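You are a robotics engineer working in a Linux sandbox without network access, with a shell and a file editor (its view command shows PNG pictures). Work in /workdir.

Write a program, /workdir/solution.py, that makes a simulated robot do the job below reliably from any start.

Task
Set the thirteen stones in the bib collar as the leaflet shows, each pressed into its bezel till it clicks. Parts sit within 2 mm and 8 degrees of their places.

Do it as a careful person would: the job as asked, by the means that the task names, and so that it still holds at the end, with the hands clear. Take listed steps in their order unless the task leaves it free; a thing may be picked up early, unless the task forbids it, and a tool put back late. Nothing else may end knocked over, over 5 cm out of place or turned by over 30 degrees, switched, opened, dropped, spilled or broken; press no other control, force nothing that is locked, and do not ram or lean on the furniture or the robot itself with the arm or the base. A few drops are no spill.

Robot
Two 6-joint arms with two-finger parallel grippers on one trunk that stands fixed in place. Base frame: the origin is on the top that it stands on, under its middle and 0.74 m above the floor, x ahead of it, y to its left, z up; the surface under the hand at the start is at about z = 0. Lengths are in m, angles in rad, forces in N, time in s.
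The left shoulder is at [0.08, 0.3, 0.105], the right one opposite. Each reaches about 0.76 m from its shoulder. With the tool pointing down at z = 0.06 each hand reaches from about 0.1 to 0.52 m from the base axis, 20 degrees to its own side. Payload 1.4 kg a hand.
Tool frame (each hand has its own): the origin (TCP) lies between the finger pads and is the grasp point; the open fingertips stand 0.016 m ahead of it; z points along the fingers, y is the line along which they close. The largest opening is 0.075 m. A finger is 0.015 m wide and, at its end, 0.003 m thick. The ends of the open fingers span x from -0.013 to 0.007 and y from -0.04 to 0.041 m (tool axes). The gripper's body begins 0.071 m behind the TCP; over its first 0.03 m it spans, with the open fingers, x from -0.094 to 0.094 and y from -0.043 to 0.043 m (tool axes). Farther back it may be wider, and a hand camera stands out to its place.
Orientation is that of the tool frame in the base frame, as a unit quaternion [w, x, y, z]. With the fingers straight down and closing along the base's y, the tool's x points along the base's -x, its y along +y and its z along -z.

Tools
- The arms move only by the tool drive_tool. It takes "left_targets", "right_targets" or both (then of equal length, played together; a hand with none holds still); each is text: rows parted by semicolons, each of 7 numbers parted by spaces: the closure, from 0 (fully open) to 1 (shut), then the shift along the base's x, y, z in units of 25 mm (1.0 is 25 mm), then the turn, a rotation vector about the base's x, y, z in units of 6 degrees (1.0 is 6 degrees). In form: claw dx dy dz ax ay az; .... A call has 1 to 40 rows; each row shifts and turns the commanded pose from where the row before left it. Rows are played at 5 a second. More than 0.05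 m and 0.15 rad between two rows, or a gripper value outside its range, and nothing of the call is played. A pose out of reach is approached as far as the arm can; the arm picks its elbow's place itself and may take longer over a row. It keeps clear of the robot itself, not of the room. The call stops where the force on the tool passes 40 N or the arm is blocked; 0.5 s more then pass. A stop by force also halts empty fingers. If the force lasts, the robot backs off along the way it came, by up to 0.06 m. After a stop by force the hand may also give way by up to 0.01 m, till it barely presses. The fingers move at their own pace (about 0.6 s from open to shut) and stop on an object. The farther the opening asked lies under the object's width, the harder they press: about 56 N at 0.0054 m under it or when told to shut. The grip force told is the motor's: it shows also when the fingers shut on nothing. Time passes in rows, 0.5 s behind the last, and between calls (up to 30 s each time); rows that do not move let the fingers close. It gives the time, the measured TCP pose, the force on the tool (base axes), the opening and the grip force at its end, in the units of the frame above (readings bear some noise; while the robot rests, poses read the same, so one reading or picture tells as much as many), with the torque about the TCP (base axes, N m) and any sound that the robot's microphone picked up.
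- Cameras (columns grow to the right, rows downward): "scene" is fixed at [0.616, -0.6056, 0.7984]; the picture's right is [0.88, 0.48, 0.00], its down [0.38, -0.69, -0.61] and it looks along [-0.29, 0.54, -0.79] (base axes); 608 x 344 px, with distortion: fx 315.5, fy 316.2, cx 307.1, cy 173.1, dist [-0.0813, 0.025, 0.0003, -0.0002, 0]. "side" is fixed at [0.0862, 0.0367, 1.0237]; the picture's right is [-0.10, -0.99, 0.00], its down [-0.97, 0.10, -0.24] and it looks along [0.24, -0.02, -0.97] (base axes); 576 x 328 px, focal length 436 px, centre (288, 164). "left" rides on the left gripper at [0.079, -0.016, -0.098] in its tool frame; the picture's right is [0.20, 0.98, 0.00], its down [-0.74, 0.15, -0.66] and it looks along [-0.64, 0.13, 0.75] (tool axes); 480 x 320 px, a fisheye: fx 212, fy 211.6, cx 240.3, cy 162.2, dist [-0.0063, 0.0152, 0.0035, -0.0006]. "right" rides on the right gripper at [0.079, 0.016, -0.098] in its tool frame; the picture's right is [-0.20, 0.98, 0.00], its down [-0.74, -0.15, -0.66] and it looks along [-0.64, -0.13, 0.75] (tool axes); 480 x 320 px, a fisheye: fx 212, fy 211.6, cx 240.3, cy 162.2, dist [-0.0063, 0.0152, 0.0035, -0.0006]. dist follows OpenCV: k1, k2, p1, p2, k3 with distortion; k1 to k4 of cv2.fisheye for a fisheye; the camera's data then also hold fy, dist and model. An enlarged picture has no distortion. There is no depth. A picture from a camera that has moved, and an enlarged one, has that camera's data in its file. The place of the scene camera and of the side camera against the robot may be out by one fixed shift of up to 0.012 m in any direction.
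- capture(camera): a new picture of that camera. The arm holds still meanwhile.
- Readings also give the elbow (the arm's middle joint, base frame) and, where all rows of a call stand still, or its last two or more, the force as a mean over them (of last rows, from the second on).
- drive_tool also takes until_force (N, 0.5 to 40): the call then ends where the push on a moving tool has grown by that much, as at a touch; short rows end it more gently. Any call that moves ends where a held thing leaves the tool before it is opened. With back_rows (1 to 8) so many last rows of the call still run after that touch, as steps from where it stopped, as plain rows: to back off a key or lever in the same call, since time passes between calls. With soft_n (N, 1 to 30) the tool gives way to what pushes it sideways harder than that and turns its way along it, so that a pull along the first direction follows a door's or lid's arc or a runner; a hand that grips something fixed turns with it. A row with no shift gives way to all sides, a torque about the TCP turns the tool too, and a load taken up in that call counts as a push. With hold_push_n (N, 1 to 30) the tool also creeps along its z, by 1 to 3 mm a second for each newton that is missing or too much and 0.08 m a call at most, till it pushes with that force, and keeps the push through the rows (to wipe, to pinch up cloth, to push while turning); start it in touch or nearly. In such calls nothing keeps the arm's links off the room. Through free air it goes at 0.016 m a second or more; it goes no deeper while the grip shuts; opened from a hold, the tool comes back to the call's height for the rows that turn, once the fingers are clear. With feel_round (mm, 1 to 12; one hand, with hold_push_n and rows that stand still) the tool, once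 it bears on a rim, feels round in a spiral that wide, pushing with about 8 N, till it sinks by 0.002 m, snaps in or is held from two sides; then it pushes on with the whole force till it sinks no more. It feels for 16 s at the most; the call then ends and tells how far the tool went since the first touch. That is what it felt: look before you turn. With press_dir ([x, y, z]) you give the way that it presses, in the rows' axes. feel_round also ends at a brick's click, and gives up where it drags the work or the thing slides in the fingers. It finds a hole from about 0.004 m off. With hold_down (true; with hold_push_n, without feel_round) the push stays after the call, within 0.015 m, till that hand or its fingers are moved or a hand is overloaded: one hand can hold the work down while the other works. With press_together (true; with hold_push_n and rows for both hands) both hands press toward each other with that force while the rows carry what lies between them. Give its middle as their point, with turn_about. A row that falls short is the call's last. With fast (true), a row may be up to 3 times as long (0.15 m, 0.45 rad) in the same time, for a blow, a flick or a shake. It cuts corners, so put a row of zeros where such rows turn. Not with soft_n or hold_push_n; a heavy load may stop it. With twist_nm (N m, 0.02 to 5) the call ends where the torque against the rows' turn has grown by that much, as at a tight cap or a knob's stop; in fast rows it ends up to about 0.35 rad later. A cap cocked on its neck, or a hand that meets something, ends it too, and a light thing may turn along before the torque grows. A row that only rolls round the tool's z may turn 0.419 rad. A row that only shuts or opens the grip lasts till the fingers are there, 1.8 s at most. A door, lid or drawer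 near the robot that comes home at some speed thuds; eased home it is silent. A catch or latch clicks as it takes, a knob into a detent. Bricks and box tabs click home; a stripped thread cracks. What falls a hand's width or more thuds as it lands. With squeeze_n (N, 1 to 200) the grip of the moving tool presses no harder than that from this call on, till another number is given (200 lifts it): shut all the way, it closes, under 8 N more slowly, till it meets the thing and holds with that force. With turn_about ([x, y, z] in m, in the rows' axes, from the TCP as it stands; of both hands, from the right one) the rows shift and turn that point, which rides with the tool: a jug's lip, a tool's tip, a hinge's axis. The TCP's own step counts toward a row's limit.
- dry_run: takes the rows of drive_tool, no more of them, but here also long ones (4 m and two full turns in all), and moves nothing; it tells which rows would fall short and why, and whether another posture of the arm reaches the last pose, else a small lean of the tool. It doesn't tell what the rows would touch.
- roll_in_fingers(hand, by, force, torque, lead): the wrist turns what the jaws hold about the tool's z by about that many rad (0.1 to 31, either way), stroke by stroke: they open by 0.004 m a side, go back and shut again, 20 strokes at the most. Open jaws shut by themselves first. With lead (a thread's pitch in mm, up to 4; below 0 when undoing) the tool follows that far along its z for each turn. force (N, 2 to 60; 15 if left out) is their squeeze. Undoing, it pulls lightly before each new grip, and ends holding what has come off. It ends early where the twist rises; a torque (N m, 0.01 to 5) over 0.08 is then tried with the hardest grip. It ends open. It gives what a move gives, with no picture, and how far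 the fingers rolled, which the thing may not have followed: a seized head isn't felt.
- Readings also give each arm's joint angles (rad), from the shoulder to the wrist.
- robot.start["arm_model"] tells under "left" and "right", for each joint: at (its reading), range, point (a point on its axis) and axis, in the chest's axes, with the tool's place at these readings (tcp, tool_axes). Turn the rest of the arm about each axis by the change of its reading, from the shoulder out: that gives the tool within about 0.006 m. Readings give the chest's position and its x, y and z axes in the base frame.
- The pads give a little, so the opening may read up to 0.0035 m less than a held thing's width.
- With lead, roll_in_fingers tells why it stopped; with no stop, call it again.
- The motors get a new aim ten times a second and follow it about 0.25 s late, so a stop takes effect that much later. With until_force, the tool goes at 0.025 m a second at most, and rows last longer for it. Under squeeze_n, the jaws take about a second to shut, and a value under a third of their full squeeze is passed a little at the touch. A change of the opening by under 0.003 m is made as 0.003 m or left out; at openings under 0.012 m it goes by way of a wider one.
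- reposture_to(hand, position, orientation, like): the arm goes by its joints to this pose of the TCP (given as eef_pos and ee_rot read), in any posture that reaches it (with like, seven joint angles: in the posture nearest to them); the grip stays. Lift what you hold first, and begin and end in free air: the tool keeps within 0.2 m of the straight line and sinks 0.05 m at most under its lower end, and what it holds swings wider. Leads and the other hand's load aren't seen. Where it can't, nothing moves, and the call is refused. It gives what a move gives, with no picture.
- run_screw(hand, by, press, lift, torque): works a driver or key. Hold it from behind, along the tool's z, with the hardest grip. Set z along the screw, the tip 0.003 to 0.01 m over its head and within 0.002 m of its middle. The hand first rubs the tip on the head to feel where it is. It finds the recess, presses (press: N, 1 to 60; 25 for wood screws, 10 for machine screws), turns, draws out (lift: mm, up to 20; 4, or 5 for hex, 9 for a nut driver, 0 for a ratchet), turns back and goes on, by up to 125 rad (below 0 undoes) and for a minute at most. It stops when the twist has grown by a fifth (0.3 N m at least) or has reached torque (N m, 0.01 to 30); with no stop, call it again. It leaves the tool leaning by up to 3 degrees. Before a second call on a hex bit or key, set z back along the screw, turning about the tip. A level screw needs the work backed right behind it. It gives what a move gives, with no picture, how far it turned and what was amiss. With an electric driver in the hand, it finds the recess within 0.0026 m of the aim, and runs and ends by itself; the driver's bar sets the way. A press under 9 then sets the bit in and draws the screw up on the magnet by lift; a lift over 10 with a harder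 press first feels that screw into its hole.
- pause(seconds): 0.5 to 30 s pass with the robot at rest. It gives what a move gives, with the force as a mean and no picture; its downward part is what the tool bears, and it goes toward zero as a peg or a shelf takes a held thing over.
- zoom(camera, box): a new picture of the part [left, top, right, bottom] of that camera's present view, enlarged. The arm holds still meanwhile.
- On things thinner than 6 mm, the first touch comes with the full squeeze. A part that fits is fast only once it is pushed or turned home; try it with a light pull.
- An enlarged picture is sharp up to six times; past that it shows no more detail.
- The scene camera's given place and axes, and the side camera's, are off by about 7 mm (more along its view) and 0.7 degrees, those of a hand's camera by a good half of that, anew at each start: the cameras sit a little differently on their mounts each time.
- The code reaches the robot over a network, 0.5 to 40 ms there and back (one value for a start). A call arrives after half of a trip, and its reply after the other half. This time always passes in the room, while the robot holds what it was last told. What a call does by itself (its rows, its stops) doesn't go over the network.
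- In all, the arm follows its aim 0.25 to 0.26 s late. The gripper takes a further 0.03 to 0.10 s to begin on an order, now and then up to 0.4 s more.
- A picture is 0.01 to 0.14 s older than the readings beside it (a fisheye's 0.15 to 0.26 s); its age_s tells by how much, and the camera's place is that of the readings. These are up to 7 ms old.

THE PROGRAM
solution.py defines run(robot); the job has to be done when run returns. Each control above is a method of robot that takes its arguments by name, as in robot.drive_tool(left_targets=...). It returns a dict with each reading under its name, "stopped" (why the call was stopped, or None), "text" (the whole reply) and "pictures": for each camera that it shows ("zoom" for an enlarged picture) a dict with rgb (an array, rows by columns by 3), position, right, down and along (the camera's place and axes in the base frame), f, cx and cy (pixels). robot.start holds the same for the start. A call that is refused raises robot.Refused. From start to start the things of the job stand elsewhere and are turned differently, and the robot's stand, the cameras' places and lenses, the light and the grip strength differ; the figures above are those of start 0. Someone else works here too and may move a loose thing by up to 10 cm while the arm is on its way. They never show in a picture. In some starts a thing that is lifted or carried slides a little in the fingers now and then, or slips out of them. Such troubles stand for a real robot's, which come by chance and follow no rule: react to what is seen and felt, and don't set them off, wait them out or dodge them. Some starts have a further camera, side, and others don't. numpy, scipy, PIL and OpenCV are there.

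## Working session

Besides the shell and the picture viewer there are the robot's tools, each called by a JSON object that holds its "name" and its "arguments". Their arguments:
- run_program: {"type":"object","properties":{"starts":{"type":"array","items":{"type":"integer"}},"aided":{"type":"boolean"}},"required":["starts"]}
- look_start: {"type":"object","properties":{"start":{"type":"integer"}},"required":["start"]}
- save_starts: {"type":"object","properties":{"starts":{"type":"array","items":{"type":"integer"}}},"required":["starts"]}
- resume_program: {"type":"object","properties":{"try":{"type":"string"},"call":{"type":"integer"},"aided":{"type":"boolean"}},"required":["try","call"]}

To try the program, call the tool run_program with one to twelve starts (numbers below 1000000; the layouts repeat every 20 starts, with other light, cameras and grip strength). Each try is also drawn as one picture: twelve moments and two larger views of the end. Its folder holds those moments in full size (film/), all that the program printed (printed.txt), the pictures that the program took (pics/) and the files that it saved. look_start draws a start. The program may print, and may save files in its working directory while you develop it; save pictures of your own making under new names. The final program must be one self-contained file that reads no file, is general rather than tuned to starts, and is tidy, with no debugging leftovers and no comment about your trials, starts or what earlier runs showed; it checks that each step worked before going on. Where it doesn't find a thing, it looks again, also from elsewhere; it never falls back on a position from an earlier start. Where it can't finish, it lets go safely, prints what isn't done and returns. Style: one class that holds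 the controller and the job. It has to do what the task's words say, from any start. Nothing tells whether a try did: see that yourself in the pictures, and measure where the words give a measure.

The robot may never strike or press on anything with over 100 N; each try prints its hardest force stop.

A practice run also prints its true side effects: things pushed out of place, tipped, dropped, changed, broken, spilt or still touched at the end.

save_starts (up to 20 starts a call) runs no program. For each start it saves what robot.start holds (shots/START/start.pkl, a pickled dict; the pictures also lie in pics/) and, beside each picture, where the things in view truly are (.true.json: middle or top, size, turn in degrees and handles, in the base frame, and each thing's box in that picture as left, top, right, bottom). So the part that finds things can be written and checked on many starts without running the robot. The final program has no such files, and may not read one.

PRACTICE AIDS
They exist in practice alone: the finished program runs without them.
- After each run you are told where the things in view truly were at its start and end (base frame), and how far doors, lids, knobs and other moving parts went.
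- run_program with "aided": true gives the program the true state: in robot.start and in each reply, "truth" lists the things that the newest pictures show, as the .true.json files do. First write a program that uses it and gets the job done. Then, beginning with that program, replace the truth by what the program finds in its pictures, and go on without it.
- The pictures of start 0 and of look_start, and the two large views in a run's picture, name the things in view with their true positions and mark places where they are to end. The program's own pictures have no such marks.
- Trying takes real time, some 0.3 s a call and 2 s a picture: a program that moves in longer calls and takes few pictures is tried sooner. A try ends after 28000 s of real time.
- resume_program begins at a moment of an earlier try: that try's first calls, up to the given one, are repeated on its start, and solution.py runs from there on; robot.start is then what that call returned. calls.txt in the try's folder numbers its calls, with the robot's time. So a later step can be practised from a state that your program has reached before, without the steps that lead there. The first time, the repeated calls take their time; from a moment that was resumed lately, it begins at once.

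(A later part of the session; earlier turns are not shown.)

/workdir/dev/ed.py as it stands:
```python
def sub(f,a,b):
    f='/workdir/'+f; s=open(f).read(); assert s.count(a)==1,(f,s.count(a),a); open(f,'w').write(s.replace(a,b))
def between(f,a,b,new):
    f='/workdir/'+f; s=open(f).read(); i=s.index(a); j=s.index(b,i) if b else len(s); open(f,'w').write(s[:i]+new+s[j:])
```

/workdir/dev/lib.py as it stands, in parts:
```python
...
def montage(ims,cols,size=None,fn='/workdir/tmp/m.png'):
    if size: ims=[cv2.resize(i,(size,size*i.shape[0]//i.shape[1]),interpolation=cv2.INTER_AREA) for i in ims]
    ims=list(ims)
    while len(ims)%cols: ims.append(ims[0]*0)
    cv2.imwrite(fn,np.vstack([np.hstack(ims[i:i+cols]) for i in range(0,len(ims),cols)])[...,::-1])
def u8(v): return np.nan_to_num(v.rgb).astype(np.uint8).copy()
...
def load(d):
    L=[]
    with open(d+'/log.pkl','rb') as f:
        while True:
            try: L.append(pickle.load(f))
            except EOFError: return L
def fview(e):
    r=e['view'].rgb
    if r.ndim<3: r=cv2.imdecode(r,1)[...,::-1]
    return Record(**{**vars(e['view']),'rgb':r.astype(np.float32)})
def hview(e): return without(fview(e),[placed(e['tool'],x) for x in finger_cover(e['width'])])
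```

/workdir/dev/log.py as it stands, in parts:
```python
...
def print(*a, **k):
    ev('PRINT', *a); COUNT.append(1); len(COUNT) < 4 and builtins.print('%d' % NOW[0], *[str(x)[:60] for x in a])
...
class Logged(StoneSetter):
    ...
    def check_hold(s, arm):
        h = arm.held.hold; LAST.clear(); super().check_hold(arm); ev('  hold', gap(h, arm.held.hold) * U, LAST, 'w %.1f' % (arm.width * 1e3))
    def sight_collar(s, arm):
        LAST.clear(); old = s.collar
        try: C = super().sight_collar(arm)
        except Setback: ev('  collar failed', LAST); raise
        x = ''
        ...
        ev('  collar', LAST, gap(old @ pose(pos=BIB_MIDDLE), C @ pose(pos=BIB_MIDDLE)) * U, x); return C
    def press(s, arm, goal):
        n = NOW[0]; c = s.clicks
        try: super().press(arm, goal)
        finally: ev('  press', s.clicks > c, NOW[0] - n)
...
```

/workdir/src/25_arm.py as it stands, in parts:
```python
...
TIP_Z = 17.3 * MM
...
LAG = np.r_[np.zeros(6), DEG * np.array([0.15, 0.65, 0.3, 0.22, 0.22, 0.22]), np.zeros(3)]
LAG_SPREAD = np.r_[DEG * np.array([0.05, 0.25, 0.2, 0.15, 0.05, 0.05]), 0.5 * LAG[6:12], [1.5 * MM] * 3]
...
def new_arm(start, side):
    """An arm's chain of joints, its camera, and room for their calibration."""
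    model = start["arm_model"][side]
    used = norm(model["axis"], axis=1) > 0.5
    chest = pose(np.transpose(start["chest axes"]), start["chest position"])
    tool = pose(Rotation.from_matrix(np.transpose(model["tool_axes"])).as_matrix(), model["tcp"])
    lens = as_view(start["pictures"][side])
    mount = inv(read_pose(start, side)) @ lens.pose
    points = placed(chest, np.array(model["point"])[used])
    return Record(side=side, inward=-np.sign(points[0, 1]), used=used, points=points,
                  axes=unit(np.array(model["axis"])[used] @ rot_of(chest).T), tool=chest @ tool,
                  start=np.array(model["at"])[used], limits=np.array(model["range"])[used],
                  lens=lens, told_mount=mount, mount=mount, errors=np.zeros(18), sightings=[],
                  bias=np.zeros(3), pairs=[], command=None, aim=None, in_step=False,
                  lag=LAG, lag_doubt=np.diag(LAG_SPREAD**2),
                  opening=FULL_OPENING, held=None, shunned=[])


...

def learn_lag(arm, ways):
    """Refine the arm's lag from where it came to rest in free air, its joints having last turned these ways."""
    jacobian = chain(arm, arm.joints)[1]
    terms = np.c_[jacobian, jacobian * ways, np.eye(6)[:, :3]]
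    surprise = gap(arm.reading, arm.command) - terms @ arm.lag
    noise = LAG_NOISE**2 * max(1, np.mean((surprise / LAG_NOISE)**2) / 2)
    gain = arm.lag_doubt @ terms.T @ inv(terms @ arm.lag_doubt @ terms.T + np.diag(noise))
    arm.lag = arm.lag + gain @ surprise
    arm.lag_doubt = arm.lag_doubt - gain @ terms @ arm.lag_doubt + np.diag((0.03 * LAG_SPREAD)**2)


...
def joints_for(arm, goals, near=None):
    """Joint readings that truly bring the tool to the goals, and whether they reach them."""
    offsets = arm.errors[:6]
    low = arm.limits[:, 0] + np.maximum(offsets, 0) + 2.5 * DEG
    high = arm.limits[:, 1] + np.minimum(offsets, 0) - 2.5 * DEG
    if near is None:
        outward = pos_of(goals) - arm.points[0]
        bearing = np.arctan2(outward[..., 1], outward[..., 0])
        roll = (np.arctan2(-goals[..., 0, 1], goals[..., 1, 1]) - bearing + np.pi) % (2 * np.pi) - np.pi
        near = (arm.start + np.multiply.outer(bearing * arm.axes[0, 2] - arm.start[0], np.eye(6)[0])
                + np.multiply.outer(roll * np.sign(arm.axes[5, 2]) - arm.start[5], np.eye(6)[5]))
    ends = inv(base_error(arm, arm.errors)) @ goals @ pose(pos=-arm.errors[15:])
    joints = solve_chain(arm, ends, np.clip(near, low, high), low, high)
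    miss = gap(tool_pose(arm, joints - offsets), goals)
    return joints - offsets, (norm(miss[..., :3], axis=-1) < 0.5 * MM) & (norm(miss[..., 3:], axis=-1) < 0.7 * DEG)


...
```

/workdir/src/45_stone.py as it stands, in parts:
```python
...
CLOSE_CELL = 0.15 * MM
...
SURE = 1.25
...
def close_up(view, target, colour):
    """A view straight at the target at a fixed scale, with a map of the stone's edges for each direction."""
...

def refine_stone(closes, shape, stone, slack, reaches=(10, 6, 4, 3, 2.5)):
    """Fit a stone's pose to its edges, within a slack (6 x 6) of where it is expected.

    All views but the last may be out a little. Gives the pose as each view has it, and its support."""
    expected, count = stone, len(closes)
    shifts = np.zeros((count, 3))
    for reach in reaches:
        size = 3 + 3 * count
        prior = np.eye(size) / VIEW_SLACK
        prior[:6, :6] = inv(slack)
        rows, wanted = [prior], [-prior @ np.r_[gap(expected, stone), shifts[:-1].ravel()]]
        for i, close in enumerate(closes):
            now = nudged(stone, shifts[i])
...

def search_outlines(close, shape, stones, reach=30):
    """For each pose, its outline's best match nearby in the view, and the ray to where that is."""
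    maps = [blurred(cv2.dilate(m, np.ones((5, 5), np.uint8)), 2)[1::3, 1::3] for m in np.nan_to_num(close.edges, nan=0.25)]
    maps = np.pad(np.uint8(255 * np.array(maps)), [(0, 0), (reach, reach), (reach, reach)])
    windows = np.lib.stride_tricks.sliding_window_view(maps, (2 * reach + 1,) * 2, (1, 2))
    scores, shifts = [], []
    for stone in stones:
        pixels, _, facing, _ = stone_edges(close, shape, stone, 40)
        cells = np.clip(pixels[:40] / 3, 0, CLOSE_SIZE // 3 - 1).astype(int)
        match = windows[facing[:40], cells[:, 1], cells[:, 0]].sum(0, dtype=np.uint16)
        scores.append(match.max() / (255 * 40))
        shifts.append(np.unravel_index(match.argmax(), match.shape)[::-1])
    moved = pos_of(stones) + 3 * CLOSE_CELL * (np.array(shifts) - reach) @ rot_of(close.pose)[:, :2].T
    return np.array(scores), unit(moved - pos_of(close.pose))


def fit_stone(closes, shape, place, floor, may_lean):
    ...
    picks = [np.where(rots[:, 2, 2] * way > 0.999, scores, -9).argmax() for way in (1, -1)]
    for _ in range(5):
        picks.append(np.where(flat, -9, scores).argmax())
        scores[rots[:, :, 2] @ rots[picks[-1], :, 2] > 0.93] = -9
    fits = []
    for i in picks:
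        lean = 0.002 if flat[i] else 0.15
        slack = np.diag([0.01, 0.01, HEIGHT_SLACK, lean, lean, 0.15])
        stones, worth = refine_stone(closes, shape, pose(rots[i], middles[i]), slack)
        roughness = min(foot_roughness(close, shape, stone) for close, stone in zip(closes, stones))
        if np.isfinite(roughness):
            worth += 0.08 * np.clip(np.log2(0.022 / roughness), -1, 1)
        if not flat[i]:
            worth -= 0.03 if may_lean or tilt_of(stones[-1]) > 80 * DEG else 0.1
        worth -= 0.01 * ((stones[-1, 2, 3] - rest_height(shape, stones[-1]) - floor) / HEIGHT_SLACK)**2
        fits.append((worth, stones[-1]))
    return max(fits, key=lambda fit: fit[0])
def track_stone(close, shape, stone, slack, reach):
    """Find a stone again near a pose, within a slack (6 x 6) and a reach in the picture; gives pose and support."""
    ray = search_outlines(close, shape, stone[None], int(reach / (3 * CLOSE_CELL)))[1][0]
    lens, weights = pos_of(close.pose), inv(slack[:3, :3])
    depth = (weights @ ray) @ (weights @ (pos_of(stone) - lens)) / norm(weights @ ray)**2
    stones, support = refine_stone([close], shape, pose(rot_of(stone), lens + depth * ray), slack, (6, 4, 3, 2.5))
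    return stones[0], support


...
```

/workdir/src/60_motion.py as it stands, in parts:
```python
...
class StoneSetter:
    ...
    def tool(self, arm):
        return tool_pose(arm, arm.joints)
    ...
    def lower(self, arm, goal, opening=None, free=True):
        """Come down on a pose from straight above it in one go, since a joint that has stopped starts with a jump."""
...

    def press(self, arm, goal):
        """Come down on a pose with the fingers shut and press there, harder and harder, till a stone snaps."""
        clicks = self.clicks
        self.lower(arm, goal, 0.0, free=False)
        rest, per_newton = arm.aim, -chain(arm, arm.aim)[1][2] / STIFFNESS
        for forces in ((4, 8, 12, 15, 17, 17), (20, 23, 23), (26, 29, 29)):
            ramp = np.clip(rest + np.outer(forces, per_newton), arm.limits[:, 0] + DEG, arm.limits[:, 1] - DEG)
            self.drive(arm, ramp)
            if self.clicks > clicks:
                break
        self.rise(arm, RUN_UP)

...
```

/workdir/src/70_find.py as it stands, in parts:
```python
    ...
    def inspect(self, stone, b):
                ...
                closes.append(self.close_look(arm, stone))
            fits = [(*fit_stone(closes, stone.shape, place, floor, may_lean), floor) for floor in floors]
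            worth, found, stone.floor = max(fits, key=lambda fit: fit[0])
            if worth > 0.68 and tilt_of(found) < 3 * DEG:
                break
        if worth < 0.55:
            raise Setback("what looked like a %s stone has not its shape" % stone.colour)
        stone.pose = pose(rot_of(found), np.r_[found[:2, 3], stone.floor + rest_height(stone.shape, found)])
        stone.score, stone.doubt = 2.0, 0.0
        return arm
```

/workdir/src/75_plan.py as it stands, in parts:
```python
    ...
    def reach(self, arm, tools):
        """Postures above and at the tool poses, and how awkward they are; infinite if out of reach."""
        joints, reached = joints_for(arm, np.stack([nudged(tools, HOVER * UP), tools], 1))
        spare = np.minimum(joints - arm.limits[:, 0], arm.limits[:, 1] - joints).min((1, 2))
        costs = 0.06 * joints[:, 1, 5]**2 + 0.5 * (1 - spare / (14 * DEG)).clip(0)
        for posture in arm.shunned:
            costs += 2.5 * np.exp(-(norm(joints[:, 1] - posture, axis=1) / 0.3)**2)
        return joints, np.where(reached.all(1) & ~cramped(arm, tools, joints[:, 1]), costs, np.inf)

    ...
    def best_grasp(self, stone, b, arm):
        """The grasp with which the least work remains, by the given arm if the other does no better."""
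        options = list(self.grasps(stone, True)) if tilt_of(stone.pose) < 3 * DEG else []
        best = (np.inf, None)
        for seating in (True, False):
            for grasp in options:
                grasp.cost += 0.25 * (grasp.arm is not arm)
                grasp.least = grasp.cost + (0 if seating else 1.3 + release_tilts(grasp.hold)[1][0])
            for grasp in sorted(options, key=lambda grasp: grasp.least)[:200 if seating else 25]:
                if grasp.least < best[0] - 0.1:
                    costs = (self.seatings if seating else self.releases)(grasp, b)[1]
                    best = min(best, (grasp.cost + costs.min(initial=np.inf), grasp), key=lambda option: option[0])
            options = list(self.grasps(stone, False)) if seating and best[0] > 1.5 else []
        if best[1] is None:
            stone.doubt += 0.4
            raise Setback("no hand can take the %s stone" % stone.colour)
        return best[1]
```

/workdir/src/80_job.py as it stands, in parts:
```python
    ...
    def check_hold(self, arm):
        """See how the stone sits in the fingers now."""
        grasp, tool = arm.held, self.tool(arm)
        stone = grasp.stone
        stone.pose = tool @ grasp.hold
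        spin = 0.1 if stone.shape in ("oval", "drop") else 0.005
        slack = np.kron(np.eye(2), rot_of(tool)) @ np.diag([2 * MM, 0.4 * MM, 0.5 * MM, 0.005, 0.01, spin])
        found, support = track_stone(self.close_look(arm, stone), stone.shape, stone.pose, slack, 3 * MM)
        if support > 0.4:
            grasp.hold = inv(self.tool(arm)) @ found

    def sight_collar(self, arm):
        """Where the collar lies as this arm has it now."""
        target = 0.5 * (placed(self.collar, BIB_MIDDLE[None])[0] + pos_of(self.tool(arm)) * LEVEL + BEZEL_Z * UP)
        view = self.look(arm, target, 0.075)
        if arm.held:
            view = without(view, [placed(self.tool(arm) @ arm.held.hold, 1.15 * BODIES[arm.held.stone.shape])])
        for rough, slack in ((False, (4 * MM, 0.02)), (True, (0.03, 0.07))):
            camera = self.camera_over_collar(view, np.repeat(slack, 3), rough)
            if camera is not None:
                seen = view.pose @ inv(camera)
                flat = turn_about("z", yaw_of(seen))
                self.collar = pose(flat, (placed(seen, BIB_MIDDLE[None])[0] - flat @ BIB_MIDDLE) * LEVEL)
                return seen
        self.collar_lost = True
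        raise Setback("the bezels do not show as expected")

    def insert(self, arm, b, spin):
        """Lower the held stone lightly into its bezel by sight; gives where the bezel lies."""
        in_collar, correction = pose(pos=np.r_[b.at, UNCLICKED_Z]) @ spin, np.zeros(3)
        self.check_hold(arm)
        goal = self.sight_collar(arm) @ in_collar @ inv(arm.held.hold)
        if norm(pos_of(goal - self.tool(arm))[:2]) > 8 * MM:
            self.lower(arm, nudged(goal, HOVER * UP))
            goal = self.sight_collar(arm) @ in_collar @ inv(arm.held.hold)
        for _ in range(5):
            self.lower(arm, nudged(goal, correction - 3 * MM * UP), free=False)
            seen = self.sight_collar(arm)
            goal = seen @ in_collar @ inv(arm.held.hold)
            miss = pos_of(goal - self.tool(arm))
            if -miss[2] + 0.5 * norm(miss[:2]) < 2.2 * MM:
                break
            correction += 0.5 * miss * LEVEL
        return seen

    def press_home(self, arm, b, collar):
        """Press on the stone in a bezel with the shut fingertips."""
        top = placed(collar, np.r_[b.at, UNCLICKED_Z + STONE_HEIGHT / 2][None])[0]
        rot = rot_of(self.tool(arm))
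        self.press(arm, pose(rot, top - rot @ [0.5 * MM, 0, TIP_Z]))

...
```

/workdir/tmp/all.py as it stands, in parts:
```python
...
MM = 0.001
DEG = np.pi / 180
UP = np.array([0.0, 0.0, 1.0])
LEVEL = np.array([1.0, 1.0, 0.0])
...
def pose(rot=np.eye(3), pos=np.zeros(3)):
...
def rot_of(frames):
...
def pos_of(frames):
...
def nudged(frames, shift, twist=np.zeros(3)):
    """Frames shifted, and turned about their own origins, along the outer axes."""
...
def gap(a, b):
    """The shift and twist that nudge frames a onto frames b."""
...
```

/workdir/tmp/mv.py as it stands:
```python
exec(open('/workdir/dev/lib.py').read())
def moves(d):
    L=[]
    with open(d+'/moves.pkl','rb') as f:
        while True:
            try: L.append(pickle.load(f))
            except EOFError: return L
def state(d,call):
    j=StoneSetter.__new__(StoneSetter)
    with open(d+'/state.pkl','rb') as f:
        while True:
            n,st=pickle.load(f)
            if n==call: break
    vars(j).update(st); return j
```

```bash
cd /workdir
cat > tmp/a2.py <<'E'
exec(open('/workdir/tmp/mv.py').read())
np.set_printoptions(precision=1)
j=state('runs/021_start5',142)
print([(x.colour,round(float(x.score),1),pos_of(x.pose)*1e3) for x in j.loose if x.colour=='teal'])
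L=load('runs/021_start5'); ims=[]
for e in L:
    if 143<=e['call']<=152:
        print(e['call'],e['by'][1:4],e['target']*1e3,[t['centre'] for t in e['truth'] if t['name'].startswith('teal')]); ims.append(cv2.resize(u8(fview(e)),(300,300)))
montage(ims,4)
E
python3 tmp/a2.py
```

```text
[('teal', 1.8, array([383.6, 186.2,  18. ])), ('teal', 1.8, array([475.7, 196.4,  18. ])), ('teal', 1.9, array([ 354., -174.,   18.]))]
146 ['scan', 'inspect', 'inspect'] [475.7 196.4  18. ] [[0.382, 0.19, 0.018], [0.489, 0.274, 0.018], [0.352, -0.168, 0.018], [0.394, 0.054, 0.021]]
151 ['scan', 'inspect', 'inspect'] [383.6 186.2  18. ] [[0.382, 0.19, 0.018], [0.489, 0.274, 0.018], [0.352, -0.168, 0.018], [0.394, 0.054, 0.021]]
152 ['close_look', 'close_look', 'inspect'] [381.2 189.3  18. ] [[0.382, 0.19, 0.018], [0.489, 0.274, 0.018], [0.352, -0.168, 0.018], [0.394, 0.054, 0.021]]
```

```bash
cd /workdir && cat > tmp/e1.py <<'E'
import sys; sys.path.insert(0,'dev')
from ed import *
f='src/25_arm.py'
sub(f,'''    offsets = arm.errors[:6]
    low = arm.limits[:, 0] + np.maximum(offsets, 0) + 2.5 * DEG
    high = arm.limits[:, 1] + np.minimum(offsets, 0) - 2.5 * DEG
''','''    offsets = arm.errors[:6]
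    low = arm.limits[:, 0] + np.maximum(offsets, 0) + 2.5 * DEG
    high = np.minimum(arm.limits[:, 1] + np.minimum(offsets, 0) - 2.5 * DEG, arm.stops + offsets)
''')
sub(f,'lag=LAG, lag_doubt=np.diag(LAG_SPREAD**2),','lag=LAG, lag_doubt=np.diag(LAG_SPREAD**2), stops=np.full(6, np.inf),')
sub(f,'''def learn_lag(arm, ways):
    """Refine the arm's lag from where it came to rest in free air, its joints having last turned these ways."""
''','''def learn_lag(arm, ways):
    """Refine the arm's lag from where it came to rest in free air, its joints having last turned these ways."""
    if arm.joints[3] > 70 * DEG and arm.aim[3] - arm.joints[3] > 1.5 * DEG:
        arm.stops[3] = arm.joints[3] - 0.7 * DEG
        return
''')
sub('src/75_plan.py','''0.5 * (1 - spare / (14 * DEG)).clip(0)
''','''0.5 * (1 - spare / (14 * DEG)).clip(0)
        costs += np.interp(joints[:, 1, 2] / DEG, [20, 42, 55], [3, 1, 0])
''')
f='src/45_stone.py'
sub(f,'def search_outlines(close, shape, stones, reach=30):','def search_outlines(close, shape, stones, reach=30, penalty=0.0):')
sub(f,'''.sum(0, dtype=np.uint16)
        scores.append(match.max() / (255 * 40))''','''.sum(0, dtype=np.uint16) / (255 * 40) - penalty
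        scores.append(match.max())''')
sub(f,'def refine_stone(closes, shape, stone, slack, reaches=(10, 6, 4, 3, 2.5)):','def refine_stone(closes, shape, stone, expected, slack, reaches=(10, 6, 4, 3, 2.5)):')
sub(f,'expected, count = stone, len(closes)','count = len(closes)')
sub(f,'''        stones, worth = refine_stone(closes, shape, pose(rots[i], middles[i]), slack)''','''        start = pose(rots[i], middles[i])
        stones, worth = refine_stone(closes, shape, start, start, slack)''')
between(f,'    ray = search_outlines(close, shape, stone[None]','    return stones[0], support','''    cells = int(reach / (3 * CLOSE_CELL))
    shifts = 3 * CLOSE_CELL * np.stack(np.meshgrid(*[np.arange(-cells, cells + 1)] * 2), -1)
    across = rot_of(close.pose)[:, :2].T @ slack[:3, :3]
    ray = search_outlines(close, shape, stone[None], cells, 0.02 * (shifts @ inv(across @ across.T) * shifts).sum(-1))[1][0]
    lens, weights = pos_of(close.pose), inv(slack[:3, :3])
    depth = (weights @ ray) @ (weights @ (pos_of(stone) - lens)) / norm(weights @ ray)**2
    stones, support = refine_stone([close], shape, pose(rot_of(stone), lens + depth * ray), stone, slack, (6, 4, 3, 2.5))
''')
f='src/80_job.py'
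sub(f,"np.diag([2 * MM, 0.4 * MM, 0.5 * MM, 0.005, 0.01, spin])","np.diag([2 * MM, 0.15 * MM, 0.5 * MM, 0.005, 0.01, spin])")
between(f,'        for _ in range(5):\n            self.lower(arm, nudged(goal, correction','        return seen','''        for dodge in MM * np.array([0, 0, 1.5, -1.5, 0]):
            self.lower(arm, nudged(goal, correction + dodge * goal[:3, 0] * LEVEL - 3 * MM * UP), free=False)
            seen = self.sight_collar(arm)
            miss = pos_of(seen @ in_collar @ inv(arm.held.hold) - self.tool(arm))
            if -miss[2] + 0.4 * norm(miss[:2]) < 2.2 * MM:
                break
            correction += 0.4 * (miss + dodge * goal[:3, 0]) * LEVEL
            self.check_hold(arm)
            goal = seen @ in_collar @ inv(arm.held.hold)
''')
sub(f,'"""Press on the stone in a bezel with the shut fingertips."""','"""Press on the stone in a bezel with the fingertips, a little apart so that they straddle its top."""')
sub(f,"self.press(arm, pose(rot, top - rot @ [0.5 * MM, 0, TIP_Z]))","self.press(arm, pose(rot, top - rot @ [0.5 * MM, 0, TIP_Z]), 4.5 * MM)")
f='src/60_motion.py'
sub(f,'''    def press(self, arm, goal):
        """Come down on a pose with the fingers shut and press there, harder and harder, till a stone snaps."""''','''    def press(self, arm, goal, opening):
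        """Come down on a pose and press there, harder and harder, till a stone snaps."""''')
sub(f,'self.lower(arm, goal, 0.0, free=False)','self.lower(arm, goal, opening, free=False)')
sub('dev/log.py','def press(s, arm, goal):','def press(s, arm, goal, o):')
sub('dev/log.py','super().press(arm, goal)','super().press(arm, goal, o)')
sub('src/70_find.py','''        stone.score, stone.doubt = 2.0, 0.0
''','''        stone.score, stone.doubt = 2.0, 0.0
        self.loose = [s for s in self.loose if s is stone or norm(pos_of(s.pose - stone.pose)[:2]) > 0.013]
''')
sub('src/75_plan.py','''        if best[1] is None:
''','''        if best[1] is None:
            unclear = [s for s in self.loose if SURE < s.score < 1.5 and norm(pos_of(s.pose - stone.pose)) < 0.08]
            for neighbour in unclear:
                neighbour.score = SURE
            if unclear:
                return self.best_grasp(stone, b, arm)
''')
E
python3 tmp/e1.py && python3 dev/build.py dev/log.py && cat > tmp/h1.py <<'E'
exec(open('/workdir/tmp/mv.py').read())
np.set_printoptions(precision=1)
for d in sys.argv[1:]:
  for e in load(d):
    if 'check_hold' in e['by'][:4]:
        st=e['stone']; c=close_up(hview(e),pos_of(st.pose),st.colour); tool=e['tool']
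        spin = 0.1 if st.shape in ("oval", "drop") else 0.005
        slack = np.kron(np.eye(2), rot_of(tool)) @ np.diag([2 * MM, 0.15 * MM, 0.5 * MM, 0.005, 0.01, spin])
        f,s=track_stone(c,st.shape,st.pose,slack,3*MM); print(e['call'],st.colour,gap(inv(tool)@st.pose,inv(tool)@f)*np.r_[[1e3]*3,[57.3]*3],'%.2f'%s)
E
python3 tmp/h1.py runs/021_start2 runs/021_start5; grep -h " hold" runs/021_start2/events.txt
```

```text
135 teal [-1.  -0.   0.4  0.   0.  -0. ] 0.86
162 teal [-1.3 -0.   0.4  0.   0.  -0. ] 0.89
189 teal [-0.4  0.1  0.1  0.   0.  -0. ] 0.90
217 teal [-0.6  0.1  0.2 -0.   0.  -0. ] 0.76
244 red [-0.7 -0.   0.2  0.   0.1 -0. ] 0.78
274 yellow [-0.7 -0.   0.1  0.  -0.  -0. ] 0.58
309 red [-2.1 -0.  -0.  -0.   0.  -0. ] 0.81
338 blue [-1.3  0.1  0.3 -0.   0.1  0. ] 0.94
134 teal [-1.6  0.   0.2  0.   0.  -0. ] 0.78
167 teal [-0.6  0.   0.4  0.   0.  -0. ] 0.85
196 teal [-0.1 -0.   0.1  0.   0.1 -0. ] 0.93
230 teal [-2.3  0.1 -0.2 -0.   0.   0. ] 0.76
260 red [-0.1 -0.2 -0.3  0.   0.1 -0. ] 0.86
287 yellow [-1.9  0.  -0.2 -0.   0.   0. ] 0.83
314 red [-0.8 -0.1 -0.2  0.   0.1 -0. ] 0.85
341 blue [-0.2 -0.1 -0.   0.   0.1 -0. ] 0.94
368 blue [-1.  -0.1 -0.2  0.   0.  -0. ] 0.83
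395 white [-1.1  0.2 -0.2 -0.   0.1  2.4] 0.87
422 white [-1.2 -0.   0.4  0.   0.2  0.6] 0.84
451 green [-2.6  0.1  0.4  0.   0.3  2.5] 0.82
481 purple [1.  0.  0.1 0.  0.1 0. ] 0.69
135 227   hold [-1.4 -0.2  0.7  0.  -0.1 -0. ] [0.88] w 14.3
162 260   hold [-1.5  0.1  0.5 -0.   0.  -0. ] [0.9] w 14.7
189 295   hold [-0.5  0.2  0.3 -0.  -0.  -0. ] [0.88] w 14.7
217 332   hold [-1.2  0.5  0.4  0.1 -0.   0. ] [0.7] w 14.3
244 370   hold [-0.5 -0.3  0.5  0.   0.1 -0. ] [0.78] w 14.7
274 413   hold [ 0.9  2.7 -0.5 -0.   0.   0. ] [0.56] w 14.7
309 459   hold [-2.3  0.1 -0.1  0.   0.1 -0. ] [0.82] w 14.3
338 500   hold [-1.3 -0.2  0.3  0.1  0.2  0. ] [0.96] w 14.7
```

```bash
cd /workdir; wc -l src/*; ls runs | tail -20
```

```text
  120 src/10_head.py
   77 src/20_parts.py
  201 src/25_arm.py
  136 src/30_pics.py
  112 src/40_collar.py
  211 src/45_stone.py
   56 src/50_grasp.py
  246 src/60_motion.py
  106 src/65_look.py
  107 src/70_find.py
   98 src/75_plan.py
  190 src/80_job.py
    4 src/90_run.py
 1664 total
013_start6
014_start1
014_start10
014_start11
014_start13
014_start14
014_start16
014_start2
014_start3
014_start4
014_start6
015_start1
015_start5
016_start5
017_start5
018_start5
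019_start5
021_start2
021_start5
022_start5
```

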